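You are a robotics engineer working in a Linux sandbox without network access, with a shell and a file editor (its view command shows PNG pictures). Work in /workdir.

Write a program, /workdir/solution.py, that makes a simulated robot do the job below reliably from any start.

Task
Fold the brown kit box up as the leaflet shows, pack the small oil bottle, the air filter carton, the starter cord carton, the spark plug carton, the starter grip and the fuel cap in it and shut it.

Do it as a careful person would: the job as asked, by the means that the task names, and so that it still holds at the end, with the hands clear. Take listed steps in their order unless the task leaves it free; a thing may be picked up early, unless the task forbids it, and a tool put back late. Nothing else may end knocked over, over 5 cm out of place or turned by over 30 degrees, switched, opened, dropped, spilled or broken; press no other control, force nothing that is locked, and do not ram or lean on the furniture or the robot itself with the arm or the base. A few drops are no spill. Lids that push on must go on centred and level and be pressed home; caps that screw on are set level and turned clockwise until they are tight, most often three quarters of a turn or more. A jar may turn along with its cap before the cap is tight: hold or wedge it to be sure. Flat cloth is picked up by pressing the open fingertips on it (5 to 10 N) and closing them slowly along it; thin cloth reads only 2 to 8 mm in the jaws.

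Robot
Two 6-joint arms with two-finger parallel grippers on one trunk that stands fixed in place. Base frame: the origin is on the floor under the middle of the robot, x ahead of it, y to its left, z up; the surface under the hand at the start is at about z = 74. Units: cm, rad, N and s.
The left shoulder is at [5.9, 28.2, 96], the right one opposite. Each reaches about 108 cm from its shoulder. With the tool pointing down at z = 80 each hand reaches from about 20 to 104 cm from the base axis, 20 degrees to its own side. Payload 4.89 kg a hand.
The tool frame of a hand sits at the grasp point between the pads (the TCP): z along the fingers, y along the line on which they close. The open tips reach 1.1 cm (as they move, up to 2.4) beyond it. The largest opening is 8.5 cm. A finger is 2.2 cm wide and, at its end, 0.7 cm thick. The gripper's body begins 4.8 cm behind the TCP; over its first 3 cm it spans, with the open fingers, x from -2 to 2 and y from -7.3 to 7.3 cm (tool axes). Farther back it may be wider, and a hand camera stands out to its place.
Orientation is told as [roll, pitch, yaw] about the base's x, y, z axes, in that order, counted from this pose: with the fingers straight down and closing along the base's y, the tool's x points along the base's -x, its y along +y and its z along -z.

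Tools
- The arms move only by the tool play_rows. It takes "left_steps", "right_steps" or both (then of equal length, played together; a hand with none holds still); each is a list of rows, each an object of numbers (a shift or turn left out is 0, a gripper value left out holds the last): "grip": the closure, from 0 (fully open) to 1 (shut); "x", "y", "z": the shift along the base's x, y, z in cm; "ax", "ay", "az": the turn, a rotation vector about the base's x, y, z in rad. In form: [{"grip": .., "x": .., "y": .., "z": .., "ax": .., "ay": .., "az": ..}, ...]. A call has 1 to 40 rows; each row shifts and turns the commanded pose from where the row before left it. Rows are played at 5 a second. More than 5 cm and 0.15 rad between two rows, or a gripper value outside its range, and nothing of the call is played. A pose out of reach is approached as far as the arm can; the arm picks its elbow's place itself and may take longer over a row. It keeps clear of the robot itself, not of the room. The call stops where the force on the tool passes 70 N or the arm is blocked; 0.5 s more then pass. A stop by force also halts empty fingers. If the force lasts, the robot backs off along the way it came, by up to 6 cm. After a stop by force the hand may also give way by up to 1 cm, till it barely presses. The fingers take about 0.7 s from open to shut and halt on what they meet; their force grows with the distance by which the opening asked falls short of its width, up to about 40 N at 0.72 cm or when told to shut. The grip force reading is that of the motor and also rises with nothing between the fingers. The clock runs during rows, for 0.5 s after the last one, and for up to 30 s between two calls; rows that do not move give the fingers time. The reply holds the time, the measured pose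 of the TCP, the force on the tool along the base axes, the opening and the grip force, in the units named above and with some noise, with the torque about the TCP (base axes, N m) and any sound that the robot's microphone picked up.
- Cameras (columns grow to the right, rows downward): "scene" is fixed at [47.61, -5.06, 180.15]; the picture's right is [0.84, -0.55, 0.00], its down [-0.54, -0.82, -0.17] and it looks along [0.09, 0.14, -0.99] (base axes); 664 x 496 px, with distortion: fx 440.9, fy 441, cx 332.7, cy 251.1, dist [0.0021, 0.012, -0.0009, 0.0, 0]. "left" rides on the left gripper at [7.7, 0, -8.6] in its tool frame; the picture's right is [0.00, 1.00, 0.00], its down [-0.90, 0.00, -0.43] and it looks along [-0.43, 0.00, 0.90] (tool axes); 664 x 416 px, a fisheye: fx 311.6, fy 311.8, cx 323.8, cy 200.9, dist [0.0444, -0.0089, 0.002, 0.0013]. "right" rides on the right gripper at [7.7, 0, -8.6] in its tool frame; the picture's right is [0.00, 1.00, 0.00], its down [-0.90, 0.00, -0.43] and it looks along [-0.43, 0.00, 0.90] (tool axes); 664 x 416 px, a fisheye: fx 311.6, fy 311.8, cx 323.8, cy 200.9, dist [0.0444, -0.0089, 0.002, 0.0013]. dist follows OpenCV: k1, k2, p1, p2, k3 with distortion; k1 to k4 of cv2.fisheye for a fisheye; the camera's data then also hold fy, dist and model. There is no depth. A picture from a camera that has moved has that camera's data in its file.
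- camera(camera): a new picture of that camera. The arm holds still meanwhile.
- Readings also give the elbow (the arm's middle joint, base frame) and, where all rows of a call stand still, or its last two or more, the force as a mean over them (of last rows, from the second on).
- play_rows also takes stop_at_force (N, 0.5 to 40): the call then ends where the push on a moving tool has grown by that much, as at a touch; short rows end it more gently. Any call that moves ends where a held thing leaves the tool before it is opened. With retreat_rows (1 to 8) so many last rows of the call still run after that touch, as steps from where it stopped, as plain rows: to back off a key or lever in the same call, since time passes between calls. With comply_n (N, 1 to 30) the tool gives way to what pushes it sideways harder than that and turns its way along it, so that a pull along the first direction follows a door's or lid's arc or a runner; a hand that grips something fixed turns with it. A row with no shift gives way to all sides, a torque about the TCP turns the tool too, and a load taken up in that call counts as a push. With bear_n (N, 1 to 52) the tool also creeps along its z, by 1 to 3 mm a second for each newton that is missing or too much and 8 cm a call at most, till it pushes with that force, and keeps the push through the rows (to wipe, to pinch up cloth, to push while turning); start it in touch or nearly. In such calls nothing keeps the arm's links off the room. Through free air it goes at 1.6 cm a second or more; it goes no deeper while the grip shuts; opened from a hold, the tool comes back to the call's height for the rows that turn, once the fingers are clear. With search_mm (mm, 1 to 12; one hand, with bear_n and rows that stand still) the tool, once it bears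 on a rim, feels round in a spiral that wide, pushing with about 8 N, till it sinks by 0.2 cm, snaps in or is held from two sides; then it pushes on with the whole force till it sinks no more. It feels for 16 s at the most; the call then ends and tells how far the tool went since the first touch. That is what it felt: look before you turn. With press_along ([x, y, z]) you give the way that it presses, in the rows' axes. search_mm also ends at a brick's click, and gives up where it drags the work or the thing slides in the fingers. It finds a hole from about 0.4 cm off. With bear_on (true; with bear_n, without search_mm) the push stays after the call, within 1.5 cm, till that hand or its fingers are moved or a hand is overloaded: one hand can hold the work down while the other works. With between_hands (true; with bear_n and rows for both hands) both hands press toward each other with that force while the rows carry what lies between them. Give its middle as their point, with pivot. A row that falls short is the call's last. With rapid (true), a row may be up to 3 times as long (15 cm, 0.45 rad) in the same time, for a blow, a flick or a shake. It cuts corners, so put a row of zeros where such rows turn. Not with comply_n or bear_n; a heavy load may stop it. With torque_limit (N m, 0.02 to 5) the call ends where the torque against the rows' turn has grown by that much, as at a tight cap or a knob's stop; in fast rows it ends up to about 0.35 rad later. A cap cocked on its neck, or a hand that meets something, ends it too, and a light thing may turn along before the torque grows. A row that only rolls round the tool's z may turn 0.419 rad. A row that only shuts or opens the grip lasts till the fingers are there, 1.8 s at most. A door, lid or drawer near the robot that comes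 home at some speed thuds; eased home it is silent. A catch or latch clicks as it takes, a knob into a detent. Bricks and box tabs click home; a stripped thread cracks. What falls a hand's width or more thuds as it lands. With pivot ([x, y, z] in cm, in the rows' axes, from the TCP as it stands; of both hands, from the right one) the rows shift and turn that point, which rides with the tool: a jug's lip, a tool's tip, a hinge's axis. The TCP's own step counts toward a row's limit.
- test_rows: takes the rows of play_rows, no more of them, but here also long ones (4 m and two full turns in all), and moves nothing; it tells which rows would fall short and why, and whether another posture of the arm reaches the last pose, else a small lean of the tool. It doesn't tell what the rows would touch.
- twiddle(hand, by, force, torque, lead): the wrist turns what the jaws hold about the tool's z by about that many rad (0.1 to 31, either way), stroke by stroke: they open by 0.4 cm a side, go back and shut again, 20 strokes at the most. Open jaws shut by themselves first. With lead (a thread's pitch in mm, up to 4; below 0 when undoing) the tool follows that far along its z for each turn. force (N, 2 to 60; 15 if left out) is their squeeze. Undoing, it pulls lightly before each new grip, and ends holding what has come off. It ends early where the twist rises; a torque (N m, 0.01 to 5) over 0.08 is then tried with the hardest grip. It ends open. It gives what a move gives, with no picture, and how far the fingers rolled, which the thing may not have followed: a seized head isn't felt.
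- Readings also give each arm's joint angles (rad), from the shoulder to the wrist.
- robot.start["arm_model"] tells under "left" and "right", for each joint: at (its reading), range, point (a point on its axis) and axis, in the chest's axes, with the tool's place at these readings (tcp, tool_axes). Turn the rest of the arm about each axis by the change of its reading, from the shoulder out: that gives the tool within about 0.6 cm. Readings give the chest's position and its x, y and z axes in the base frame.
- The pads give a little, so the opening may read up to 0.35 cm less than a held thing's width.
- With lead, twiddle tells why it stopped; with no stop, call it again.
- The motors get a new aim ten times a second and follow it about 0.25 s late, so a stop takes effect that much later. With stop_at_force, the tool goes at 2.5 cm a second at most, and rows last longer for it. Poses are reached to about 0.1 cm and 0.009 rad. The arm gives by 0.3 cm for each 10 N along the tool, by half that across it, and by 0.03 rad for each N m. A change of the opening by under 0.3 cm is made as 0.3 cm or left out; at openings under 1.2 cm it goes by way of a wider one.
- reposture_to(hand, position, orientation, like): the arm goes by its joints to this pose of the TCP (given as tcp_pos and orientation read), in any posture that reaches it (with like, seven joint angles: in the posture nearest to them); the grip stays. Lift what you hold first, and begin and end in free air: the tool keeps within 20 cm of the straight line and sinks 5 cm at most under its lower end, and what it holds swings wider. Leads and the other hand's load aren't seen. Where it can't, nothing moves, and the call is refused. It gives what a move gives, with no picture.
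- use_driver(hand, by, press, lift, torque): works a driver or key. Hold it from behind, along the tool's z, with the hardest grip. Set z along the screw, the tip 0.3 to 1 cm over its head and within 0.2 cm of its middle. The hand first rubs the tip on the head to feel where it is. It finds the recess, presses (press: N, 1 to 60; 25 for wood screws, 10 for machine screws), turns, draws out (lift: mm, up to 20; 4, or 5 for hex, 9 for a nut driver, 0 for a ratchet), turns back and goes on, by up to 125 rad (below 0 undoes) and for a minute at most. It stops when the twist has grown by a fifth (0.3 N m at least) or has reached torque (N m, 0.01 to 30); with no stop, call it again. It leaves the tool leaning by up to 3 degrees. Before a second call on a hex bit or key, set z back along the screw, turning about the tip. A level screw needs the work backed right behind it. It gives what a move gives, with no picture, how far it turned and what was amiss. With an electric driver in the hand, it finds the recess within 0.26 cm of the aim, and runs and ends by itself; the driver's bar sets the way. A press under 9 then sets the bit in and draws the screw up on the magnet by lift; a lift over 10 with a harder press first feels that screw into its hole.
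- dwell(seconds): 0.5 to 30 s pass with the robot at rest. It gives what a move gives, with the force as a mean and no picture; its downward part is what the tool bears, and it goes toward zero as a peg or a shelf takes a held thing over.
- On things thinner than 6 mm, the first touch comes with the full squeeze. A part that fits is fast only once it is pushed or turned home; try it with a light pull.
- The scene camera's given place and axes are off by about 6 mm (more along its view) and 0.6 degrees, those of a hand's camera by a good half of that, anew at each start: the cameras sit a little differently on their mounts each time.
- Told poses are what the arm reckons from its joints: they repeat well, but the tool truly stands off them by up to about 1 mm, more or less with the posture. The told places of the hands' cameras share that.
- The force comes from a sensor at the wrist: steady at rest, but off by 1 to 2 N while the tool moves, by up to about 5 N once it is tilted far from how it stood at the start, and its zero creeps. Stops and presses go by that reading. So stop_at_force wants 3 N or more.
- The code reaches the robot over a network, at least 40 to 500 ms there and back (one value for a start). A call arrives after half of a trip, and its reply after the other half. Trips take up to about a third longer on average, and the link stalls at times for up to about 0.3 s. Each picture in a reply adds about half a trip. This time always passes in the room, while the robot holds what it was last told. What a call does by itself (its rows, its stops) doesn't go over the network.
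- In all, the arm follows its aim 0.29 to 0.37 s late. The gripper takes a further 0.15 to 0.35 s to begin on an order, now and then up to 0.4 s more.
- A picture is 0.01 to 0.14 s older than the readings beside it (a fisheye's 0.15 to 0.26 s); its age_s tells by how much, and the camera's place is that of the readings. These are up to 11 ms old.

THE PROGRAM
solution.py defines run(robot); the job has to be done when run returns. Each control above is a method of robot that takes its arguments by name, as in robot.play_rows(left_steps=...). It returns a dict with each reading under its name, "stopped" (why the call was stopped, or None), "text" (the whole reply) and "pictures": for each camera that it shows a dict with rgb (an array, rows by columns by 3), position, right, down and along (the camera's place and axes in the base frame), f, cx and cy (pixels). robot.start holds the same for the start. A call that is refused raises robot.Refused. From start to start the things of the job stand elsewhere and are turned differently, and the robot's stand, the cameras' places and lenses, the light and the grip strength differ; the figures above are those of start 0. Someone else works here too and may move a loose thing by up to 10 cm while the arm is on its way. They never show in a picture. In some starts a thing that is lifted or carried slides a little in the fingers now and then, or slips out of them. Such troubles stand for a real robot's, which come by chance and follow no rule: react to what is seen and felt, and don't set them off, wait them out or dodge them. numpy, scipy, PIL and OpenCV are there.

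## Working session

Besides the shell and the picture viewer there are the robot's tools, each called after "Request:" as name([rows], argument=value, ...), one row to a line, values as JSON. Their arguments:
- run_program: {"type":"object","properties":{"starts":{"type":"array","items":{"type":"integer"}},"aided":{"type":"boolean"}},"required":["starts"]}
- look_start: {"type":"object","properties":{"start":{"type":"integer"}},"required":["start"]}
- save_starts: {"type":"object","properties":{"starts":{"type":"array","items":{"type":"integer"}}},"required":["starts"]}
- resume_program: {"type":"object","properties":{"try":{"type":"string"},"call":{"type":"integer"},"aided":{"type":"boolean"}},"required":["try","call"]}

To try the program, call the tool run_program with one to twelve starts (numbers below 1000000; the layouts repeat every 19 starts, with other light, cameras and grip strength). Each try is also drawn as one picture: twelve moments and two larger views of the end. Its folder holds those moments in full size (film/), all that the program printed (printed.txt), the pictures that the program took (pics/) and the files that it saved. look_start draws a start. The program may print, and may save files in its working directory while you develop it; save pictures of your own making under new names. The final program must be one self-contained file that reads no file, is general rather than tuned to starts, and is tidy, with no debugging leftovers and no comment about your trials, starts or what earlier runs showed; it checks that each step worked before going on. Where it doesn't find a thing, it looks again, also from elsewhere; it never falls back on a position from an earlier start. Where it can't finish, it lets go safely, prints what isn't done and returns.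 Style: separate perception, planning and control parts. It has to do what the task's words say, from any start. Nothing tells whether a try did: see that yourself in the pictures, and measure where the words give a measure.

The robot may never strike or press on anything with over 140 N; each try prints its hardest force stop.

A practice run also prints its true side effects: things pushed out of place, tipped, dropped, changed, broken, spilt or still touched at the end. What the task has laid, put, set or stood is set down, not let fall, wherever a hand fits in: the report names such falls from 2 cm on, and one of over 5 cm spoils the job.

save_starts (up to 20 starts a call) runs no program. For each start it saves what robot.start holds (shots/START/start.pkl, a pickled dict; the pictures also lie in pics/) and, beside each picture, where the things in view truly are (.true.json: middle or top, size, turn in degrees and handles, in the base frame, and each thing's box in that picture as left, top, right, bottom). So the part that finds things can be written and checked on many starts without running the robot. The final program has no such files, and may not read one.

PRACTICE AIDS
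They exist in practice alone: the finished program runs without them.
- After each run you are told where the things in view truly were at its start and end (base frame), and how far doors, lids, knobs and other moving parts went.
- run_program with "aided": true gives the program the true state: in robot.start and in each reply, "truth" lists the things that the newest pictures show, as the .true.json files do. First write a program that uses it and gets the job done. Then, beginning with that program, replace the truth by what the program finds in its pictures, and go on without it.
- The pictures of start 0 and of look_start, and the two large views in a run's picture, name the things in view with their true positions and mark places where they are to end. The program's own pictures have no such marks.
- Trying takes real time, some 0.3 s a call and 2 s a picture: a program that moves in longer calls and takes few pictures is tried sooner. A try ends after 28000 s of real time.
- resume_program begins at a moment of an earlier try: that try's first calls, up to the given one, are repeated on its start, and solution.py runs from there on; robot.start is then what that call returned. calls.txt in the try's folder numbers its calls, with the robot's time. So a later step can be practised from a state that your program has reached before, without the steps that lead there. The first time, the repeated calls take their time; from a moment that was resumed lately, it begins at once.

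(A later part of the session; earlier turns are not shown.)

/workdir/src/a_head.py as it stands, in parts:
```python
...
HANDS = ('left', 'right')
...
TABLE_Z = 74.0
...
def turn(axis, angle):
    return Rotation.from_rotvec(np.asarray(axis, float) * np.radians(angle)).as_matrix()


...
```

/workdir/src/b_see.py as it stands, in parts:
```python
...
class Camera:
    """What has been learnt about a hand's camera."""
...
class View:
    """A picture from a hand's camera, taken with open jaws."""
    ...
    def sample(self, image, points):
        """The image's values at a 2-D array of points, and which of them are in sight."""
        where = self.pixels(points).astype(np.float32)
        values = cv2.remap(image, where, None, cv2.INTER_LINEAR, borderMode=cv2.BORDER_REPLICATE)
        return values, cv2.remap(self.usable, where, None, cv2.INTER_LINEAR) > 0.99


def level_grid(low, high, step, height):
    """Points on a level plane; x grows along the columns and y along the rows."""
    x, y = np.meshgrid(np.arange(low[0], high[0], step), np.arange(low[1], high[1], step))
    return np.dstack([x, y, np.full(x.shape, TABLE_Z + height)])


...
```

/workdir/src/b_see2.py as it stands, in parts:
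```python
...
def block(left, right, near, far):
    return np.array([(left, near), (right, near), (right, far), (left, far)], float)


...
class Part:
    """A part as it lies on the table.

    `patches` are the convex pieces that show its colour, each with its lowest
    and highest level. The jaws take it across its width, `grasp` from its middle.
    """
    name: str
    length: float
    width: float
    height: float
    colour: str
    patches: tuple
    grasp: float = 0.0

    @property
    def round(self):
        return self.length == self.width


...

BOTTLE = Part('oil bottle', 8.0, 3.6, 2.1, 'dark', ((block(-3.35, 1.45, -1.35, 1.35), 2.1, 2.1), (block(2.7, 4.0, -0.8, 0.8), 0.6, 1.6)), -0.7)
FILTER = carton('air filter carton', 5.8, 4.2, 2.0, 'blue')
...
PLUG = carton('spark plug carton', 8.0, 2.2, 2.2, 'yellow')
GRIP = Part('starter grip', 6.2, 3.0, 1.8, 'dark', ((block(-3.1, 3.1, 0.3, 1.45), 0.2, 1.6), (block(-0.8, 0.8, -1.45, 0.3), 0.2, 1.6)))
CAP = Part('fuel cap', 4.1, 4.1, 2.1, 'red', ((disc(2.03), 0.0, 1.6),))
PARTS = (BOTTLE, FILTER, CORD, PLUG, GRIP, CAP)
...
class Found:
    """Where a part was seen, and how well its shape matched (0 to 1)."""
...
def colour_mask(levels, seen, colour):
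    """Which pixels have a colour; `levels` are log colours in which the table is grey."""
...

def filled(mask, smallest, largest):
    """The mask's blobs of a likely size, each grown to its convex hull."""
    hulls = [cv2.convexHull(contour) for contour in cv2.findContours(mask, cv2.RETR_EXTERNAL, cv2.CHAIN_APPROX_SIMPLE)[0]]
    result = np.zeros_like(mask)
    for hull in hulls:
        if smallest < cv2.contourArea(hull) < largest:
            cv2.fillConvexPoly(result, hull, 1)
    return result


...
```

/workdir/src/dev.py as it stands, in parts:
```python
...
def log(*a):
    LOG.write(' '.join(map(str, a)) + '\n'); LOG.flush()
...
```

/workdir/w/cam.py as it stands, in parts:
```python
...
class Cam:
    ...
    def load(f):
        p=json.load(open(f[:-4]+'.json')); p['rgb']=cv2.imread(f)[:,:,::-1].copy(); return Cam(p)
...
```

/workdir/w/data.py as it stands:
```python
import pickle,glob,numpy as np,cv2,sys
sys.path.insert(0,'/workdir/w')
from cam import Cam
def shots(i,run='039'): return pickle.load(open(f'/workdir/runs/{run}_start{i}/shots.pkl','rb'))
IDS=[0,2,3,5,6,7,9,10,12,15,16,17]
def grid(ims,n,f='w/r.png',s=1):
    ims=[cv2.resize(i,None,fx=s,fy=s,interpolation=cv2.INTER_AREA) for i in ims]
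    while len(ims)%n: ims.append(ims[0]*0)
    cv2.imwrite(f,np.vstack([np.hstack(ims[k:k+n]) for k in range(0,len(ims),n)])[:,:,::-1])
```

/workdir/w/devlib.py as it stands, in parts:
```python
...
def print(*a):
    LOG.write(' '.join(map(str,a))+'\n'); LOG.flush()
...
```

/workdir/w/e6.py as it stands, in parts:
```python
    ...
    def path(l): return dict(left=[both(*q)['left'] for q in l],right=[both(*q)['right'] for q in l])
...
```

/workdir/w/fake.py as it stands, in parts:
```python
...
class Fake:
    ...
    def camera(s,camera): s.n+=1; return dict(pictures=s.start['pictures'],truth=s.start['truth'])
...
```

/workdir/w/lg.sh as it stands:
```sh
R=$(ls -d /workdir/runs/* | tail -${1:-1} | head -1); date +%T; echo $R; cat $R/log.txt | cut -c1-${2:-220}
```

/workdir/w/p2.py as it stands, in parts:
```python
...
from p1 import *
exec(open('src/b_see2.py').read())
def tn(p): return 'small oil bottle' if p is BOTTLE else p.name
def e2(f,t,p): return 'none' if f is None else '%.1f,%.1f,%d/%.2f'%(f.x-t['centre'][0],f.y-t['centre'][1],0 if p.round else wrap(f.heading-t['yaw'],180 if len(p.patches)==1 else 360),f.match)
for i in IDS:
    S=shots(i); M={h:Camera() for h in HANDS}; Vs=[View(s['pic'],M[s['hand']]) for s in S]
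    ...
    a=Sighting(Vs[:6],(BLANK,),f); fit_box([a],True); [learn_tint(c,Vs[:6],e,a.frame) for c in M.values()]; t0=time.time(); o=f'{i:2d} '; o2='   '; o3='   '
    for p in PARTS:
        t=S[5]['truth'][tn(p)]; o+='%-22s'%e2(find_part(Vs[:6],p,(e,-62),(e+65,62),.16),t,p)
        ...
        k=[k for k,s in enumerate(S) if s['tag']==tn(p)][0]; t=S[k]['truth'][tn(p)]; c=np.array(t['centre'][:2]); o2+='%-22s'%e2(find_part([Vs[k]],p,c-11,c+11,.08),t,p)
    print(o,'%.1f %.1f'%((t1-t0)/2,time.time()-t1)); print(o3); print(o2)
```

```bash
cd /workdir && sh w/lg.sh 1 170
```

```text
09:14:35
/workdir/runs/040_start4
/workdir/runs/040_start4
#1 vert closed 3s L(0.1,-8.0,2.7) F(2,-1,6) g0.0/26 R(0.0,22.0,2.7) F(2,1,7) g0.0/26 box=(64.4, 8.4, 74.2, -179.0, 0)
#2 drag 5s L(1.9,-8.1,2.7) F(-2,-1,5) g0.0/26 R(1.9,22.0,2.7) F(-2,-0,6) g0.0/25 box=(63.2, 8.4, 74.2, -180.0, 0)
#3 up 6s L(2.0,-8.1,5.1) F(-0,-0,0) g0.0/29 R(2.0,22.0,5.0) F(1,-0,-0) g0.0/28 
#4  shot scene 
vert closed moved [ 1.2  -0.02  0.  ] -1.0
#5 vert open 8s L(-0.0,-7.9,1.3) F(1,-0,8) g8.6/0 R(-0.0,22.0,1.3) F(2,1,7) g8.6/0 box=(63.2, 8.4, 74.1, -180.0, 0)
#6 drag 10s L(-2.0,-7.9,1.3) F(3,-0,9) g8.6/0 R(-2.0,22.0,1.4) F(4,-0,8) g8.6/1 box=(64.8, 8.4, 74.1, -179.0, 0)
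#7 up 11s L(-2.0,-8.0,5.0) F(-0,0,0) g8.5/0 R(-2.0,22.0,5.0) F(1,-0,0) g8.5/0 box=(64.8, 8.4, 74.2, -179.0, 0)
#8  shot scene 
vert open moved [ 1.6 -0.  -0. ] 1.0
#9 leany closed 14s L(0.6,-8.0,2.9) F(1,-1,7) g0.0/26 R(0.6,22.0,2.9) F(2,0,6) g0.0/26 box=(64.8, 8.4, 74.1, -179.0, 0)
#10 drag 15s L(2.5,-8.0,2.9) F(-3,0,6) g0.0/26 R(2.5,22.0,2.9) F(-2,1,6) g0.0/26 box=(63.5, 8.4, 74.2, -179.0, 0)
#11 up 16s L(2.6,-8.0,5.0) F(0,-1,-1) g0.0/28 R(2.7,22.0,5.0) F(2,-0,0) g0.0/29 box=(63.4, 8.4, 74.2, -179.0, 0)
#12  shot scene 
leany closed moved [ 1.4  -0.02  0.  ] 0.0
#13 leany open 18s L(0.5,-8.0,2.3) F(1,-0,7) g6.1/1 R(0.5,22.0,2.4) F(2,1,5) g6.0/0 box=(63.4, 8.4, 74.1, -179.0, 0)
#14 drag 21s L(-1.5,-7.9,2.3) F(3,0,6) g6.1/2 R(-1.4,22.0,2.4) F(4,-0,7) g6.0/2 box=(65.1, 8.4, 74.1, -179.0, 0)
#15 up 22s L(-1.5,-8.0,5.0) F(-0,-0,-0) g6.0/0 R(-1.5,22.0,5.0) F(1,0,-0) g6.0/0 box=(65.1, 8.4, 74.2, -179.0, 0)
#16  shot scene 
leany open moved [ 1.7  -0.03 -0.  ] 0.0
#17 vert open light 24s L(-0.1,-8.0,1.4) F(1,-1,3) g8.5/0 R(-0.0,22.0,1.4) F(1,-1,2) g8.5/0 box=(65.1, 8.4, 74.1, -179.0, 0)
#18 drag 26s L(2.0,-8.0,1.4) F(-2,-0,3) g8.5/1 R(2.0,21.9,1.4) F(0,0,3) g8.5/0 box=(64.0, 8.3, 74.1, -179.0, 0)
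#19 up 26s L(2.0,-8.0,5.0) F(1,-0,-0) g8.5/0 R(2.1,22.0,5.0) F(1,0,0) g8.5/0 box=(64.0, 8.3, 74.2, -179.0, 0)
#20  shot scene 
vert open light moved [1.1  0.08 0.  ] 0.0
#21 vert open hard 29s L(-0.0,-7.9,2.3) F(5,0,19) g5.2/5 R(0.0,22.0,2.3) F(5,1,18) g5.2/4 box=(64.0, 8.3, 74.1, -179.0, 0)
#22 drag 30s L(-1.9,-7.9,2.2) F(9,-1,18) g5.2/4 R(-1.9,22.0,2.3) F(8,1,18) g5.2/5 box=(65.7, 8.3, 74.1, -179.0, 0)
#23 up 32s L(-2.0,-8.0,5.0) F(-0,0,0) g5.0/0 R(-2.0,22.0,5.0) F(1,-1,0) g4.8/0 !! stopped in row 1 (left hand): the held thing left the tool; the commanded pose is now th
#24  33s L(-2.0,-8.0,5.0) F(-0,0,0) g5.0/0 R(-2.0,22.0,5.0) F(1,-1,0) g5.1/0 
#25  shot scene 
vert open hard moved [ 1.7  -0.03 -0.  ] 0.0
```

```bash
cd /workdir && python - <<'E'
s=open('src/b_see2.py').read()
old=s[s.index('def filled('):]
new='''def brush(radius):
    return cv2.getStructuringElement(cv2.MORPH_ELLIPSE, (2 * int(round(radius)) + 1,) * 2)


def filled(mask, largest):
    """The mask's blobs up to a size, each grown to its convex hull."""
    result = np.zeros_like(mask)
    for contour in cv2.findContours(mask, cv2.RETR_EXTERNAL, cv2.CHAIN_APPROX_SIMPLE)[0]:
        hull = cv2.convexHull(contour)
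        if cv2.contourArea(hull) < largest:
            cv2.fillConvexPoly(result, hull, 1)
    return result


class ShapeMatcher:
    """Matches a part's silhouette to the blobs of its colour in one view."""

    def __init__(self, view, part, low, high, step, floor):
        self.part, self.low, self.step, self.floor = part, np.array(low, float), step, floor
        self.eye = view.place - TABLE_Z * W
        rgb, self.seen = view.sample(view.rgb, level_grid(low, high, step, floor + part.height))
        self.levels = np.log(cv2.GaussianBlur(rgb, (0, 0), 0.1 / step) + 6) - view.camera.tint
        self.mask = self._blobs() if self.seen.any() else self.seen.astype(np.uint8)

    def _blobs(self):
        mask = colour_mask(self.levels, self.seen, self.part.colour).astype(np.uint8)
        mask = cv2.morphologyEx(mask, cv2.MORPH_OPEN, brush(0.1 / self.step))
        if self.part.colour == 'black':
            return cv2.morphologyEx(mask, cv2.MORPH_CLOSE, brush(0.35 / self.step))
        return filled(cv2.morphologyEx(mask, cv2.MORPH_CLOSE, brush(0.6 / self.step)), 90 / self.step ** 2)

    def matches(self):
        areas = [cv2.contourArea(np.float32(corners)) for corners, _, _ in self.part.patches]
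        own_middle = np.average([corners.mean(0) for corners, _, _ in self.part.patches], axis=0, weights=areas)
        _, _, stats, middles = cv2.connectedComponentsWithStats(self.mask)
        sizes = stats[:, cv2.CC_STAT_AREA] * self.step ** 2 / sum(areas)
        return [self._settle(self.low + middle * self.step, own_middle) for middle, size in zip(middles[1:], sizes[1:]) if 0.45 < size < 2.6]

    def _settle(self, middle, own_middle):
        starts = [np.r_[middle - turn(W, angle)[:2, :2] @ own_middle, angle] for angle in range(0, 1 if self.part.round else 360, 12)]
        place = max(starts, key=self._score)
        best = self._score(place)
        moves = np.vstack([np.diag([1, 1, 14.0]), -np.diag([1, 1, 14.0])])
        for size in (0.5, 0.25, 0.12, 0.06):
            while True:
                score, index = max((self._score(place + size * move), index) for index, move in enumerate(moves))
                if score <= best + 1e-4:
                    break
                best, place = score, place + size * moves[index]
        return Found(*place, best)

    def _cells(self, place, points, level):
        """Where points of the part, at a height, show in the grid that lies level with its top."""
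        placed = points @ turn(W, place[2])[:2, :2].T + place[:2] - self.eye[:2]
        drop = self.eye[2] - self.floor
        return (self.eye[:2] + placed * (drop - self.part.height) / (drop - level) - self.low) / self.step

    def _score(self, place):
        """Shared over joint area of the part's silhouette and the mask round it."""
        reach = int(6.0 / self.step)
        corner = np.round((place[:2] - self.low) / self.step).astype(int) - reach
        if corner.min() < 0 or (corner + 2 * reach > self.mask.shape[::-1]).any():
            return 0.0
        shape = np.zeros((8 * reach, 8 * reach), np.uint8)
        for corners, bottom, top in self.part.patches:
            cells = (np.vstack([self._cells(place, corners, level) for level in (bottom, top)]) - corner) * 4 + 1.5
            cv2.fillConvexPoly(shape, cv2.convexHull(np.round(cells * 8).astype(np.int32)), 255, shift=3)
        shape = cv2.resize(shape, (2 * reach, 2 * reach), interpolation=cv2.INTER_AREA) / 255.0
        size = 2 * int(0.9 / self.step) + 1
        window = np.s_[corner[1]:corner[1] + 2 * reach, corner[0]:corner[0] + 2 * reach]
        mask = self.mask[window] * cv2.dilate((shape > 0).astype(np.uint8), np.ones((size, size), np.uint8))
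        return float(np.minimum(shape, mask).sum() / np.maximum(shape, mask).sum())


def spots(left, right, near, far):
    x, y = np.meshgrid(np.linspace(left, right, 1 + round((right - left) / 0.3)), np.linspace(near, far, 1 + round((far - near) / 0.3)))
    return np.c_[x.ravel(), y.ravel()]


class BottleMatcher(ShapeMatcher):
    """Matches the bottle's pattern: in blue light, a dark label in a white rim and a dark cap on a white neck."""
    PATTERN = (  # spots, their height, their shade
        (np.vstack([spots(-3.1, 1.2, y, y) for y in (-1.1, 0.0, 1.1)] + [spots(x, x, -1.1, 1.1) for x in (-3.1, 1.2)]), 2.1, -1.0),
        (np.vstack([spots(-3.3, 1.4, y, y) for y in (-1.58, 1.58)]), 2.1, 1.0),
        (np.vstack([spots(x, x, -1.3, 1.3) for x in (-3.62, 1.72)]), 2.1, 1.0),
        (spots(3.05, 3.65, -0.5, 0.5), 1.3, -1.0),
        (np.vstack([spots(3.0, 4.2, y, y) for y in (-1.5, 1.5)] + [spots(4.7, 4.7, -1.2, 1.2)]), 1.3, 0.3))

    def _blobs(self):
        blue = np.where(self.seen, self.levels[..., 2], np.median(self.levels[self.seen, 2])).astype(np.float32)
        around = cv2.morphologyEx(blue, cv2.MORPH_CLOSE, np.ones((int(4.2 / self.step) | 1,) * 2, np.uint8))
        return cv2.morphologyEx((around - blue > 0.6).astype(np.uint8), cv2.MORPH_OPEN, brush(0.9 / self.step))

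    def _score(self, place):
        """The correlation of the picture with the pattern, each of whose regions counts alike."""
        cells = np.vstack([self._cells(place, points, level) for points, level, _ in self.PATTERN]).T[::-1]
        shades, weights = np.concatenate([[(shade, 1 / len(points))] * len(points) for points, _, shade in self.PATTERN]).T
        weights = weights * ndimage.map_coordinates(self.seen, cells, order=0)
        if weights.sum() < 0.8 * len(self.PATTERN):
            return 0.0
        spread = np.cov(np.exp(ndimage.map_coordinates(self.levels[..., 2], cells, order=1)), shades, aweights=weights)
        return float(spread[0, 1] / np.sqrt(spread[0, 0] * spread[1, 1] + 1e-9))


def part_matches(view, part, low, high, step, floor):
    """Fair matches of a part between two corners of a view."""
    matcher = BottleMatcher if part is BOTTLE else ShapeMatcher
    matches = matcher(view, part, np.subtract(low, 6.5), np.add(high, 6.5), step, floor).matches()
    return [found for found in matches if found.match > part.fair]


def find_part(views, part, low, high, step, floor=0.0):
    """The best supported match of a part between two corners, or None."""
    matches = [found for view in views for found in part_matches(view, part, low, high, step, floor)]

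    def backing(found):
        return sum((other.match - part.fair) ** 2 for other in matches if np.linalg.norm(other.xy - found.xy) < 2.0) + 0.01 * found.match

    return max(matches, key=backing, default=None)
'''
s=s.replace(old,new)
s=s.replace("    grasp: float = 0.0\n","    grasp: float = 0.0\n    fair: float = 0.5\n")
s=s.replace("'dark', ((block(-3.35, 1.45, -1.35, 1.35), 2.1, 2.1), (block(2.7, 4.0, -0.8, 0.8), 0.6, 1.6)), -0.7)","'white', ((block(-3.35, 1.45, -1.35, 1.35), 2.1, 2.1),), -0.7)").replace("'dark'","'black'")
open('src/b_see2.py','w').write(s)
s=open('w/p2.py').read().replace("for p in PARTS:","for p in SEL:").replace("for i in IDS:","SEL=[PARTS[int(k)] for k in sys.argv[1]]\nfor i in IDS:").replace("print(o,'%.1f %.1f'%((t1-t0)/2,time.time()-t1)); print(o3); print(o2)","print(o,o3,o2,'%.1f %.1f'%((t1-t0)/2,time.time()-t1))")
open('w/p2.py','w').write(s)
E
python w/p2.py 04
```

```text
 0 -0.1,0.0,0/0.93       -0.0,0.2,0/0.83           84 92 92 92 |70       65 82 78 83 |67           -0.1,0.1,0/0.94       -0.1,0.1,1/0.78        1.0 0.1
 2 0.0,0.0,0/0.95        -0.1,-0.1,-1/0.86         86 93 94 94 |52       86 86 85 |65              -0.1,0.2,0/0.91       0.1,-0.0,0/0.83        1.1 0.1
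 3 -0.1,-0.2,0/0.97      -0.1,-0.2,0/0.86          95 96 94 |53          83 68 84 86 |62           -0.1,-0.2,1/0.97      -0.1,-0.2,0/0.82       0.9 0.1
 5 -0.1,-0.1,-1/0.95     0.1,0.1,0/0.82            94 95 92 |55          66 82 80 80 |69           0.1,0.1,0/0.98        0.1,0.1,0/0.77         1.1 0.1
 6 -0.1,-0.1,0/0.95      0.0,-0.0,0/0.87           95 91 91 |66          86 85 83 87 |0            0.1,-0.1,0/0.98       -0.0,0.0,0/0.84        1.0 0.1
 7 0.1,-0.1,-1/0.93      0.2,-0.2,0/0.83           87 92 87 88 |58       69 79 83 82 |61           0.3,-0.1,0/0.84       -0.6,1.3,178/0.54      1.2 0.1
 9 0.2,-0.0,0/0.94       0.1,0.1,1/0.85            94 93 |73             68 85 81 85 |63           -0.3,1.7,1/0.89       -0.0,0.2,0/0.85        1.0 0.1
10 -0.1,-0.1,0/0.96      0.1,0.1,0/0.88            93 96 94 95 |67       86 61 87 69 79 |68        -0.0,-0.1,0/0.97      -0.0,-0.0,0/0.84       1.0 0.1
12 -0.1,0.2,0/0.92       0.1,0.1,-2/0.85           90 91 87 |58          54 83 67 84 |63           -0.0,0.2,0/0.89       -0.1,0.1,0/0.80        1.0 0.1
15 -0.1,-0.1,2/0.96      0.2,0.1,0/0.81            94 95 |68             80 77 |65                 -0.0,-0.1,0/0.97      0.0,-0.0,0/0.77        1.1 0.1
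16 -0.1,0.0,0/0.95       0.1,-0.1,0/0.84           92 93 95 94 |71       68 80 84 82 |67           0.0,0.2,-1/0.97       0.2,0.1,-2/0.78        1.0 0.1
17 20.2,78.7,43/0.60     0.2,-0.1,0/0.84            |59                  83 79 84 81 |68           -0.0,-0.1,0/0.96      -0.0,-0.1,0/0.84       1.0 0.1
```

```bash
cd /workdir && cat > w/p4.py <<'E'
import sys,time; sys.path.insert(0,'w')
from p1 import *
exec(open('src/b_see2.py').read())
ims=[]
for i in IDS[:8]:
    S=shots(i); M={h:Camera() for h in HANDS}; Vs=[View(s['pic'],M[s['hand']]) for s in S]
    k2=[k for k,s in enumerate(S) if s['tag']=='starter grip'][0]
    for k in (k2,):
        t=S[k]['truth']['starter grip']; c=np.array(t['centre'][:2])
        g=level_grid((-4,-3),(4,3),.025,1.5); g=g@turn(W,t['yaw']).T+[*c,0]
        rgb,seen=Vs[k].sample(Vs[k].rgb,g); im=np.clip(255*(rgb/255)**.55,0,255).astype(np.uint8)
        for cs,_,_ in GRIP.patches: cv2.polylines(im,[np.int32((cs+[4,3])/.025)],True,(255,0,0))
        ims.append(im)
for i,k in ((17,5),(17,3),(17,1),(9,None)):
    S=shots(i); k=k or [k for k,s in enumerate(S) if s['tag']=='small oil bottle'][0]
    ims.append(cv2.resize(S[k]['pic']['rgb'][:,55:609],(320,240)))
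grid(ims,4,s=1)
E
python w/p4.py
```

```text
(no output)
```

View /workdir/w/r.png

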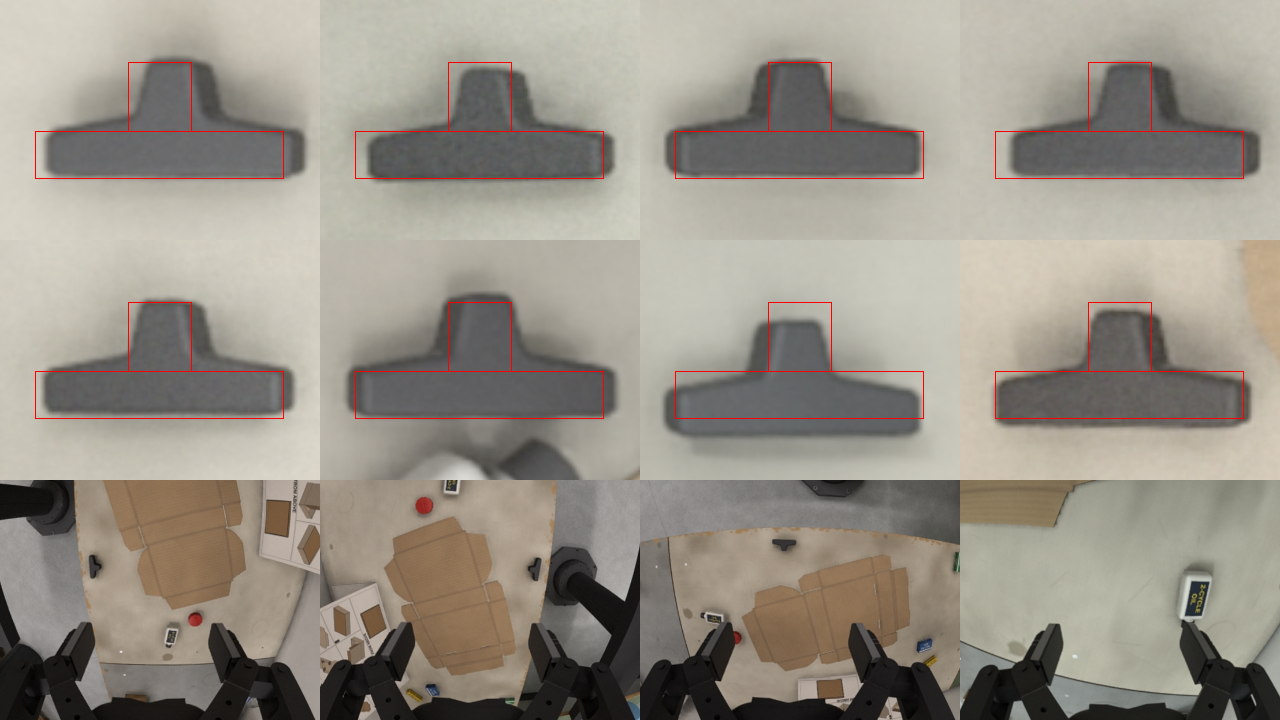

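```bash
cd /workdir && python - <<'E'
s=open('src/b_see2.py').read()
s=s.replace("""((block(-3.1, 3.1, 0.3, 1.45), 0.2, 1.6), (block(-0.8, 0.8, -1.45, 0.3), 0.2, 1.6)))""","""(
    (np.array([(-3.1, 1.48), (3.1, 1.48), (3.1, 0.35), (0.95, 0.0), (-0.95, 0.0), (-3.1, 0.35)]), 0.1, 1.7),
    (np.array([(-0.95, 0.0), (0.95, 0.0), (0.68, -1.48), (-0.68, -1.48)]), 0.1, 1.7)))""")
s=s.replace("weights.sum() < 0.8 * len","weights.sum() < 0.94 * len")
open('src/b_see2.py','w').write(s)
E
python w/p2.py 04; cat > w/p4.py <<'E'
import sys,time; sys.path.insert(0,'w')
from p1 import *
exec(open('src/b_see2.py').read())
ims=[]
for i in (17,9,7,15):
    S=shots(i); M={h:Camera() for h in HANDS}; Vs=[View(s['pic'],M[s['hand']]) for s in S]
    c=np.array(S[5]['truth']['small oil bottle']['centre'][:2]); print(c)
    for k in (1,3,5):
        m=BottleMatcher(Vs[k],BOTTLE,c-16,c+16,.16,0); print(i,k,m.matches())
        ims+=[(np.exp(m.levels)*(.5+.5*m.seen[...,None])).clip(0,255).astype(np.uint8)[:200,:200],np.dstack([m.mask*255]*3)[:200,:200]]
grid(ims,6,s=1)
E
python w/p4.py | cut -c1-200
```

```text
 0 -0.1,0.0,0/0.93       0.1,0.2,1/0.86            84 92 92 92 |70       81 84 83 86 |62           -0.1,0.1,0/0.94       -0.1,0.1,0/0.85        1.0 0.1
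 2 0.0,0.0,0/0.95        0.1,0.1,0/0.89            86 93 94 94 |52       84 88 88 |61              -0.1,0.2,0/0.91       0.1,-0.1,0/0.90        1.0 0.1
 3 -0.1,-0.2,0/0.97      -0.1,-0.2,-1/0.87         95 96 94 |53          67 70 87 87 |59           -0.1,-0.2,1/0.97      -0.1,-0.2,0/0.88       0.9 0.1
 5 -0.1,-0.1,-1/0.95     -0.1,0.2,-1/0.88          94 95 92 |55          88 86 86 83 |72           0.1,0.1,0/0.98        0.0,0.1,0/0.84         1.1 0.1
 6 -0.1,-0.1,0/0.95      -0.0,0.1,1/0.90           95 91 91 |66          85 87 87 89 |0            0.1,-0.1,0/0.98       -0.1,0.0,0/0.91        0.9 0.1
 7 0.1,-0.1,-1/0.93      0.2,-0.2,-1/0.87          87 92 87 88 |58       70 85 87 84 |57           0.3,-0.1,0/0.84       -0.1,1.1,33/0.61       1.1 0.1
 9 0.2,-0.0,0/0.94       0.1,0.0,0/0.87            94 93 |73             67 85 87 85 |59           -0.2,1.8,21/0.60      -0.0,0.1,0/0.90        1.1 0.1
10 -0.1,-0.1,0/0.96      0.1,0.1,-1/0.88           93 96 94 95 |67       88 61 84 71 85 |65        -0.0,-0.1,0/0.97      -0.0,0.0,0/0.89        0.9 0.1
12 -0.1,0.2,0/0.92       0.1,0.2,-2/0.87           90 91 87 |58          74 86 69 87 |63           -0.0,0.2,0/0.89       -0.1,0.1,0/0.86        1.0 0.1
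15 -0.1,-0.1,2/0.96      0.3,0.1,1/0.84            79 95 |68             84 81 |60                 -0.0,-0.1,0/0.97      0.0,0.0,0/0.84         1.0 0.1
16 -0.1,0.0,0/0.95       0.1,0.0,1/0.88            92 93 95 94 |71       70 85 85 87 |67           0.0,0.2,-1/0.97       0.1,0.1,-2/0.84        0.9 0.1
17 20.2,78.7,43/0.60     0.3,-0.0,0/0.87            |59                  83 85 87 85 |70           -0.0,-0.1,0/0.96      0.0,-0.1,0/0.89        0.9 0.1
[ 75.1 -48.9]
17 1 []
17 3 [Found(x=np.float64(81.02882603011555), y=np.float64(-43.50714361257491), heading=np.float64(200.64), match=0.24680223037660892)]
17 5 [Found(x=np.float64(80.55432117928746), y=np.float64(-40.79170757712524), heading=np.float64(101.13999999999999), match=0.2486373982019633)]
[102.8 -32.1]
9 1 []
9 3 [Found(x=np.float64(102.35776286596767), y=np.float64(-32.53533975605417), heading=np.float64(285.34), match=0.9374034805146342)]
9 5 [Found(x=np.float64(103.08954098742349), y=np.float64(-31.94199425651813), heading=np.float64(286.18), match=0.9385423941960298)]
[ 47.8 -20.8]
7 1 [Found(x=np.float64(51.17433917309906), y=np.float64(-29.15144997814609), heading=np.float64(200.5), match=0.5304127765196955), Found(x=np.float64(47.786129054325684), y=np.float64(-20.93229584125
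7 3 [Found(x=np.float64(51.537645025204526), y=np.float64(-29.239155450539165), heading=np.float64(199.84), match=0.5318282313493928), Found(x=np.float64(47.69334521656259), y=np.float64(-20.756179694
7 5 [Found(x=np.float64(50.96519354363459), y=np.float64(-28.975165243020776), heading=np.float64(201.34), match=0.5817240492549297), Found(x=np.float64(47.50831511213476), y=np.float64(-20.8672314739
[ 41.1 -27.2]
15 1 [Found(x=np.float64(41.20417929639311), y=np.float64(-36.363396580019355), heading=np.float64(126.82), match=0.10754455841983947), Found(x=np.float64(42.80347512117665), y=np.float64(-28.15102408
15 3 [Found(x=np.float64(41.51131147540984), y=np.float64(-37.595573770491804), heading=np.float64(179.16), match=0.13551978926559277), Found(x=np.float64(41.76122272433044), y=np.float64(-27.27314564
15 5 [Found(x=np.float64(41.8312372389438), y=np.float64(-36.250697064325855), heading=np.float64(228.84), match=0.35395557907965314)]
```

View /workdir/w/r.png

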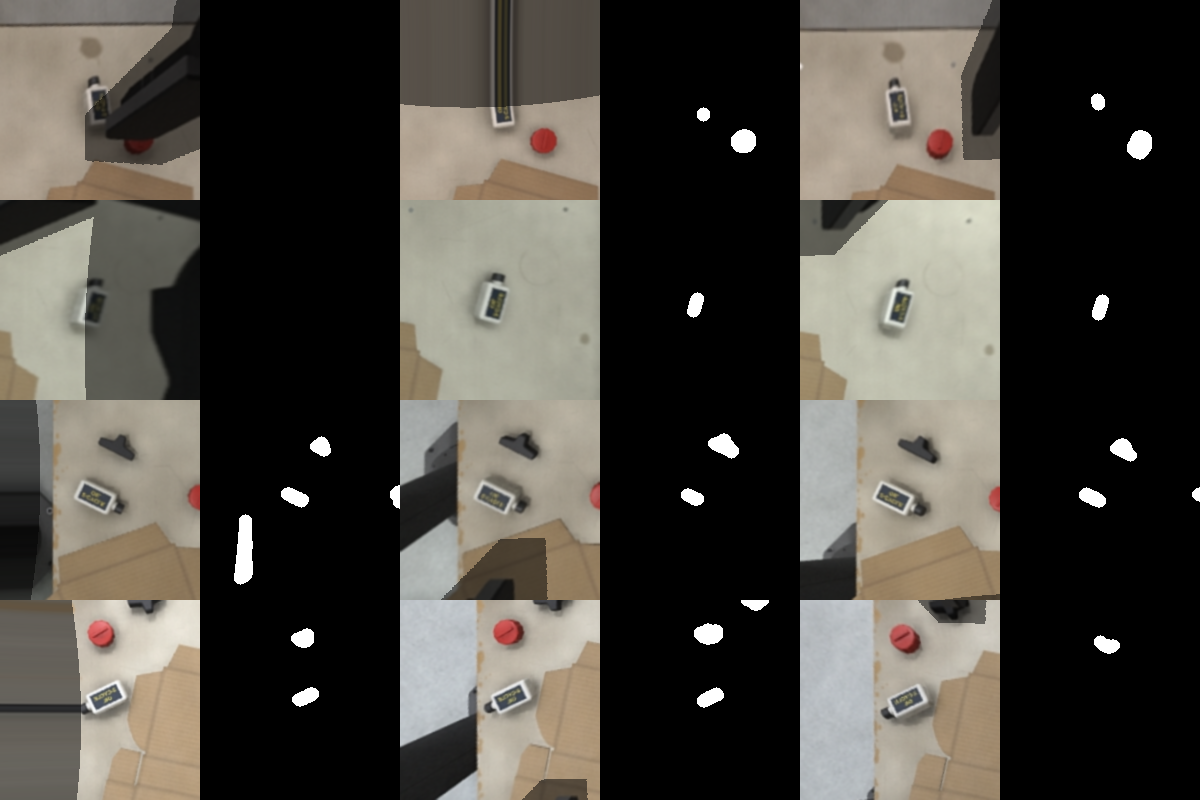

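```bash
cd /workdir && python - <<'E'
s=open('src/b_see2.py').read()
s=s.replace("(around - blue > 0.6).astype(np.uint8), cv2.MORPH_OPEN, brush(0.9 / self.step))","(around - cv2.GaussianBlur(blue, (0, 0), 0.3 / self.step) > 0.5).astype(np.uint8), cv2.MORPH_OPEN, brush(0.65 / self.step))")
open('src/b_see2.py','w').write(s)
E
python w/p2.py 0
```

```text
 0 -0.1,0.1,0/0.93           84 92 92 92 |70           -0.0,0.1,-1/0.93       0.7 0.0
 2 -0.0,0.0,0/0.94           86 94 94 94 |60           -0.1,0.2,0/0.91        0.6 0.0
 3 -0.1,-0.2,0/0.97          83 95 96 94 |62           -0.1,-0.2,0/0.98       0.5 0.1
 5 -0.1,-0.1,0/0.95          94 95 92 |51              0.1,0.2,0/0.98         0.6 0.1
 6 -0.0,-0.1,1/0.95          85 95 91 91 |66           0.1,-0.1,0/0.98        0.6 0.0
 7 0.2,-0.1,-1/0.93          87 92 87 88 |58           0.2,-0.0,0/0.84        0.7 0.1
 9 0.2,0.0,0/0.94            94 93 |73                 -0.1,1.8,20/0.61       0.5 0.0
10 -0.1,-0.1,0/0.96          93 96 94 95 |67           0.0,-0.1,0/0.97        0.6 0.1
12 -0.1,0.2,0/0.92           82 90 92 87 |58           0.0,0.1,0/0.89         0.5 0.1
15 -0.1,-0.1,2/0.96          83 79 96 94 |70           0.1,-0.1,1/0.97        0.5 0.0
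16 -0.1,0.0,-1/0.95          92 93 94 94 |70           -0.1,0.1,0/0.97        0.7 0.1
17 0.0,-0.3,0/0.93           82 93 |59                 -0.0,-0.0,0/0.96       0.5 0.0
```

```bash
cd /workdir && cat > w/lay.py <<'E'
import numpy as np,itertools,sys
from scipy.optimize import linprog
P=[('bottle',8,3.6,-.7),('filter',5.8,4.2,0),('cord',6.6,3,0),('plug',8,2.2,0),('grip',6.2,3,0),('cap',4.1,4.1,0)]
rng=np.random.default_rng(int(sys.argv[2])); MUT=int(sys.argv[1])
FD=1.2
def rects(o):
    R=[]
    for k,(n,L,Wd,g) in enumerate(P):
        a=o[k]; sw=(lambda x,y:(x,y)) if a%2==0 else (lambda x,y:(y,x)); s=1 if a<2 else -1
        R.append(((k,sw(0,0),sw(L/2,Wd/2)),(k,sw(g*s,0),sw(1.1,Wd/2+FD)),sw(0,Wd/2+2.6)))
    return R
def solve(o,X):
    R=rects(o); hold=(6,(0,0),(1.1,1.9)); pairs=[]
    for i in range(6):
        pairs.append((R[i][0],hold))
        for j in range(i):
            pairs+=[(R[i][0],R[j][0]),(R[i][1],R[j][0])]
            if MUT: pairs.append((R[j][1],R[i][0]))
    for it in range(4):
        A=[];b=[]
        def row(*t):
            r=np.zeros(15)
            for i,v in t: r[i]+=v
            return r
        for (i,oi,hi),(j,oj,hj) in pairs:
            d=X[i]+oi-X[j]-oj; ax=np.argmax(abs(d)-hi-hj); s=np.sign(d[ax]) or 1
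            A.append(row((2*i+ax,-s),(2*j+ax,s),(14,1))); b.append(s*(oi[ax]-oj[ax])-hi[ax]-hj[ax])
        for i in range(6):
            h=R[i][0][2]; w=R[i][2]
            for ax,lo,hi,wl,wh in ((0,-9.3,9.3,-10.5,10.5),(1,-6.2,6.5,-7.3,7.7)):
                A+=[row((2*i+ax,1),(14,.5)),row((2*i+ax,-1),(14,.5))]; b+=[hi-h[ax],-lo-h[ax]]
                if w[ax]: A+=[row((2*i+ax,1),(14,1)),row((2*i+ax,-1),(14,1))]; b+=[wh-w[ax],-wl-w[ax]]
        r=linprog(-np.eye(15)[14],A,b,bounds=[(None,None)]*12+[(-1.5,1.5),(3.0,4.0),(None,2)])
        X=r.x[:14].reshape(7,2)
    return r.x[14],X
best=[]
import time;t=time.time()
while time.time()-t<110:
    o=[rng.integers(4)]+list(rng.integers(2,size=5)); X=np.r_[rng.uniform([-8,-5],[8,5],(6,2)),[[0,3.3]]]
    if best and rng.random()<.7:
        _,o,X=best[rng.integers(min(15,len(best)))]; o=list(o); X=X.copy(); k,l=rng.integers(6,size=2)
        if rng.random()<.5: o[k]=rng.integers(4 if k==0 else 2)
        if rng.random()<.5: X[[k,l]]=X[[l,k]]
        X[:6]+=rng.normal(0,1.2,(6,2))
    c,X=solve(o,X)
    if not any(abs(c-b[0])<1e-4 and list(b[1])==list(o) for b in best): best.append((c,o,X)); best.sort(key=lambda b:-b[0]); best=best[:40]
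for c,o,X in best[:4]: print(round(c,2),[int(a) for a in o],np.round(X,1).tolist())
E
python w/lay.py 0 1 & python w/lay.py 1 2 > /tmp/l2; wait; cat /tmp/l2
```

```text
0.2 [0, 0, 1, 1, 1, 0] [[-5.2, 2.8], [6.3, 2.4], [-3.4, -2.8], [0.6, -2.1], [4.6, -3.0], [-7.2, -2.4], [1.5, 4.0]]
0.2 [0, 1, 1, 1, 1, 0] [[-5.2, 3.1], [4.9, 3.5], [-3.4, -2.8], [0.6, -2.1], [4.6, -3.0], [-7.2, -2.2], [1.5, 4.0]]
0.2 [0, 0, 0, 1, 1, 0] [[-5.2, 3.1], [6.3, -1.6], [5.9, 3.4], [0.9, -2.1], [-6.2, -3.0], [-2.4, -2.2], [1.3, 4.0]]
0.2 [0, 1, 1, 1, 0, 0] [[-5.2, 3.1], [4.9, 3.5], [-3.4, -2.8], [0.6, -2.1], [6.1, -2.3], [-7.2, -2.2], [1.5, 4.0]]
0.15 [3, 1, 1, 1, 1, 1] [[-3.9, 2.4], [5.6, -3.2], [6.2, 3.1], [2.3, 2.4], [-0.5, -3.0], [-5.4, -4.1], [-0.1, 4.0]]
0.15 [1, 1, 1, 1, 1, 1] [[-5.1, -2.1], [5.6, -3.2], [6.2, 3.1], [2.3, 2.4], [-0.5, -3.0], [-3.4, 4.4], [-0.1, 4.0]]
0.15 [1, 1, 1, 0, 1, 0] [[-1.8, 2.4], [4.9, 3.5], [1.6, -2.8], [-5.2, -3.4], [6.0, -3.0], [-7.2, 1.1], [1.5, 4.0]]
0.15 [3, 1, 1, 0, 1, 0] [[-1.6, 2.4], [4.9, 3.5], [1.9, -2.8], [-5.2, -3.4], [6.2, -3.0], [-7.2, 1.1], [1.5, 4.0]]
```

```bash
cd /workdir && python - <<'E'
s=open('w/lay.py').read()
s=s.replace("hold=(6,(0,0),(1.1,1.9))","hold=(6,(0,0),(1.1,1.6))").replace("(-1.5,1.5),(3.0,4.0)","(-2.,2.),(4.0,4.7)").replace("[[0,3.3]]","[[0,4.5]]")
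s=s.replace("A+=[row((2*i+ax,1),(14,.5)),row((2*i+ax,-1),(14,.5))]; b+=[hi-h[ax],-lo-h[ax]]","A+=[row((2*i+ax,1),(14,.3)),row((2*i+ax,-1),(14,.3))]; b+=[hi-h[ax],-lo-h[ax]]")
open('w/lay.py','w').write(s)
E
python w/lay.py 0 1 & python w/lay.py 1 2 > /tmp/l2; wait; cat /tmp/l2
```

```text
0.32 [3, 0, 1, 1, 1, 1] [[1.3, -2.1], [6.3, 2.5], [-3.6, -2.8], [-6.5, 2.4], [6.1, -3.0], [-1.5, 4.4], [2.0, 4.7]]
0.32 [3, 1, 1, 1, 1, 1] [[-5.8, 2.4], [5.5, 3.5], [1.6, -2.8], [-1.4, 2.4], [6.1, -3.0], [-3.5, -4.1], [2.0, 4.7]]
0.32 [1, 1, 1, 1, 1, 1] [[-5.8, 2.4], [5.5, 3.5], [1.6, -2.8], [-1.4, 2.4], [6.1, -3.0], [-3.5, -4.1], [2.0, 4.7]]
0.32 [1, 0, 1, 1, 1, 1] [[-5.8, 2.4], [6.3, 2.5], [1.6, -2.8], [-1.4, 2.4], [6.1, -3.0], [-5.5, -4.1], [2.0, 4.7]]
0.21 [3, 1, 0, 0, 1, 1] [[-0.8, -2.1], [-4.9, 3.5], [5.9, -3.0], [5.2, 1.0], [-5.5, -3.0], [1.9, 4.4], [-1.5, 4.7]]
0.19 [1, 1, 1, 1, 1, 1] [[-1.5, 2.4], [-5.6, -3.2], [-6.2, 3.1], [6.0, -2.1], [2.0, -3.0], [5.3, 4.4], [2.0, 4.7]]
0.19 [3, 1, 1, 1, 1, 1] [[5.3, -2.1], [-5.6, -3.2], [-6.2, 3.1], [-2.2, 2.4], [0.6, -3.0], [5.3, 4.4], [2.0, 4.7]]
0.19 [1, 1, 1, 0, 0, 1] [[-1.3, 2.4], [-5.5, -3.2], [-6.0, 3.1], [5.2, -0.8], [6.1, 3.2], [0.0, -4.1], [1.8, 4.7]]
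```

```bash
cd /workdir && ls shots/4/pics; python - <<'E'
import json
d=json.load(open('shots/4/pics/000_scene.true.json'))
L=d if isinstance(d,list) else d.get('things',d)
for t in L:
    if 'inside' in t['name'] or 'goal' in t['name'] or 'oil' in t['name'] or 'fuel' in t['name'] or t['name']=='brown kit box': print(t)
E
cat runs/038_start4/log.txt | cut -c1-200 | tail -30
```

```text
000_left.json
000_left.png
000_left.true.json
000_right.json
000_right.png
000_right.true.json
000_scene.json
000_scene.png
000_scene.true.json
{'name': 'brown kit box', 'centre': [64.4, 8.4, 74.1], 'size': [21.3, 16.3, 0.3], 'yaw': -179.0, 'tilt': 0, 'foot_top_z': [74.0, 74.3], 'box': [170, 157, 327, 252]}
{'name': 'small oil bottle', 'centre': [76.1, -42.4, 75.0], 'size': [8.0, 3.6, 2.1], 'yaw': 160.0, 'tilt': 0, 'foot_top_z': [74.0, 76.1], 'box': [484, 346, 548, 382]}
{'name': 'brown kit box inside', 'top': [64.4, 8.2, 74.3], 'size': [18.6, 12.6], 'yaw': -179.0}
{'name': 'fuel cap', 'centre': [56.1, -30.8, 75.0], 'size': [4.1, 4.1, 2.1], 'yaw': -113.0, 'tilt': 0, 'foot_top_z': [74.0, 76.1], 'box': [325, 360, 357, 393]}
/workdir/runs/038_start4
#1 totuck 296s L(-0.0,-12.8,10.6) F(0,-0,0) g0.0/27 R(0.1,5.6,6.6) F(2,0,2) g8.3/0 bw=90 lf=50 lid=66 wt=92 lbe=90 rbe=90 fw=89 iw=87 box=(64.9, 8.9, 74.1, -180.0, 0)
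#2 tuck0 297s L(0.0,-10.5,9.7) F(-1,-3,-0) g0.0/28 lf=72 bw=88 lid=67
#3 tuck2 298s L(-0.0,-9.1,8.5) F(-0,-4,-0) g0.0/28 lf=94 bw=88 lid=68 box=(65.0, 8.8, 74.1, -180.0, 0)
#4 tuck4 300s L(-0.1,-7.5,8.0) F(0,-5,-0) g0.0/27 lf=111 lid=72 bw=85 lbe=89 rbe=89 box=(65.0, 8.7, 74.1, -180.0, 0)
#5 down74 301s L(-0.0,-7.6,7.8) F(0,-4,-2) g0.0/28 R(-0.0,5.4,6.5) F(3,3,6) g8.5/5 lf=111 lid=75 bw=86
#6 down79 303s L(-0.0,-7.6,7.8) F(0,-5,-3) g0.0/28 R(-0.0,5.2,6.3) F(4,4,9) g8.5/8 lf=115 lid=78 bw=86
#7 down83 304s L(0.0,-7.6,7.7) F(-0,-6,-6) g0.0/28 R(-0.1,5.1,6.2) F(3,6,11) g8.6/8 lf=120 lid=80 bw=86 box=(65.0, 8.6, 74.1, -180.0, 0)
#8 back 306s L(-0.0,-10.3,9.2) F(1,-0,-0) g0.0/27 !! stopped in row 5 (right hand): the held thing left the tool; the commanded pose is now the measured  bw=87 lf=92 lid=85 box=(65.0, 9.4, 74.2, 180.0
#9  308s L(-0.0,-12.0,11.0) F(1,-0,-0) g0.0/28 bw=87 lid=85 lf=92 box=(65.0, 9.6, 74.1, 180.0, 0)
#10 shut 309s R(0.0,4.6,5.0) F(2,1,3) g8.3/0 bw=88 lid=93 rbe=90 lbe=90 lf=87 box=(65.0, 9.7, 74.1, -180.0, 0)
#11 press 312s L(-0.0,-8.6,6.9) F(1,-0,5) g0.0/28 bw=88 lf=86 lid=94
#12 off 314s L(0.0,-8.5,16.0) F(1,-1,-0) g0.0/28 R(0.0,10.6,14.9) F(2,0,-0) g8.3/0 bw=88 lf=86 lid=94
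#13  318s L(0.0,-8.5,16.0) F(1,-1,0) g0.0/28 R(0.0,10.6,14.9) F(2,-0,-0) g8.3/0 bw=88 lf=86 lid=94
#14  323s L(0.0,-8.5,16.0) F(1,-1,-0) g0.0/28 R(0.0,10.6,14.9) F(2,0,-0) g8.3/0 bw=88 lf=86 lid=94
#15  328s L(0.0,-8.5,16.0) F(1,-1,0) g0.0/28 R(0.0,10.6,14.9) F(2,-0,-0) g8.3/0 bw=88 lf=86 lid=94
#16  shot scene bw=88 lf=86 lid=94
```

```bash
cd /workdir && python - <<'E'
s=open('w/lay.py').read()
s=s.replace("A.append(row((2*i+ax,-s),(2*j+ax,s),(14,1)))","A.append(row((2*i+ax,-s),(2*j+ax,s),(14,.4+.3*sum(k==6 or o[k]%2==ax for k in(i,j)))))")
s=s.replace("A+=[row((2*i+ax,1),(14,.3)),row((2*i+ax,-1),(14,.3))]; b+=[hi-h[ax],-lo-h[ax]]","A+=[row((2*i+ax,1)),row((2*i+ax,-1))]; b+=[hi-h[ax],-lo-h[ax]]; q=.4+.3*(o[i]%2==ax); A+=[row((2*i+ax,1),(14,q)),row((2*i+ax,-1),(14,q))]; b+=[(9.6,7.6)[ax]-h[ax],(9.6,6.75)[ax]-h[ax]]")
s=s.replace("(1,-6.2,6.5,","(1,-6.15,6.45,").replace("A+=[row((2*i+ax,1),(14,1)),row((2*i+ax,-1),(14,1))]; b+=[wh","A+=[row((2*i+ax,1),(14,.5)),row((2*i+ax,-1),(14,.5))]; b+=[wh")
open('w/lay.py','w').write(s)
E
python w/lay.py 0 1 & python w/lay.py 0 2 > /tmp/l2; wait; cat /tmp/l2
```

```text
0.64 [2, 0, 1, 1, 1, 0] [[-4.1, 3.0], [6.2, 2.6], [-5.8, -2.9], [1.8, -2.2], [6.1, -3.1], [-1.8, -2.3], [1.6, 4.7]]
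0.64 [0, 0, 1, 1, 1, 0] [[-4.1, 3.0], [6.2, 2.6], [-5.8, -2.9], [1.8, -2.2], [6.1, -3.1], [-1.8, -2.3], [1.6, 4.7]]
0.64 [2, 1, 1, 1, 0, 0] [[-4.1, 3.0], [5.5, 3.6], [-2.7, -2.9], [1.4, -2.2], [6.1, -2.9], [-6.7, -2.3], [1.8, 4.7]]
0.64 [0, 0, 1, 1, 0, 0] [[-4.1, 3.0], [6.2, 2.2], [-2.7, -2.9], [1.4, -2.2], [6.1, -2.9], [-6.7, -2.3], [1.6, 4.7]]
0.5 [3, 0, 1, 1, 1, 1] [[5.8, -2.2], [-6.0, -2.3], [1.1, -2.9], [-1.7, 2.4], [-5.7, 3.4], [5.6, 4.4], [2.0, 4.7]]
0.5 [1, 1, 1, 1, 1, 1] [[5.8, -2.2], [-5.1, -3.3], [1.1, -2.9], [-1.7, 2.4], [-5.7, 3.4], [5.6, 4.4], [2.0, 4.7]]
0.5 [1, 0, 1, 1, 1, 1] [[5.8, -2.2], [-6.0, -2.3], [1.1, -2.9], [-1.7, 2.4], [-5.7, 3.4], [5.6, 4.4], [2.0, 4.7]]
0.5 [3, 1, 1, 1, 1, 1] [[5.8, -2.2], [-5.1, -3.3], [1.1, -2.9], [-1.7, 2.4], [-5.7, 3.4], [5.6, 4.4], [2.0, 4.7]]
```

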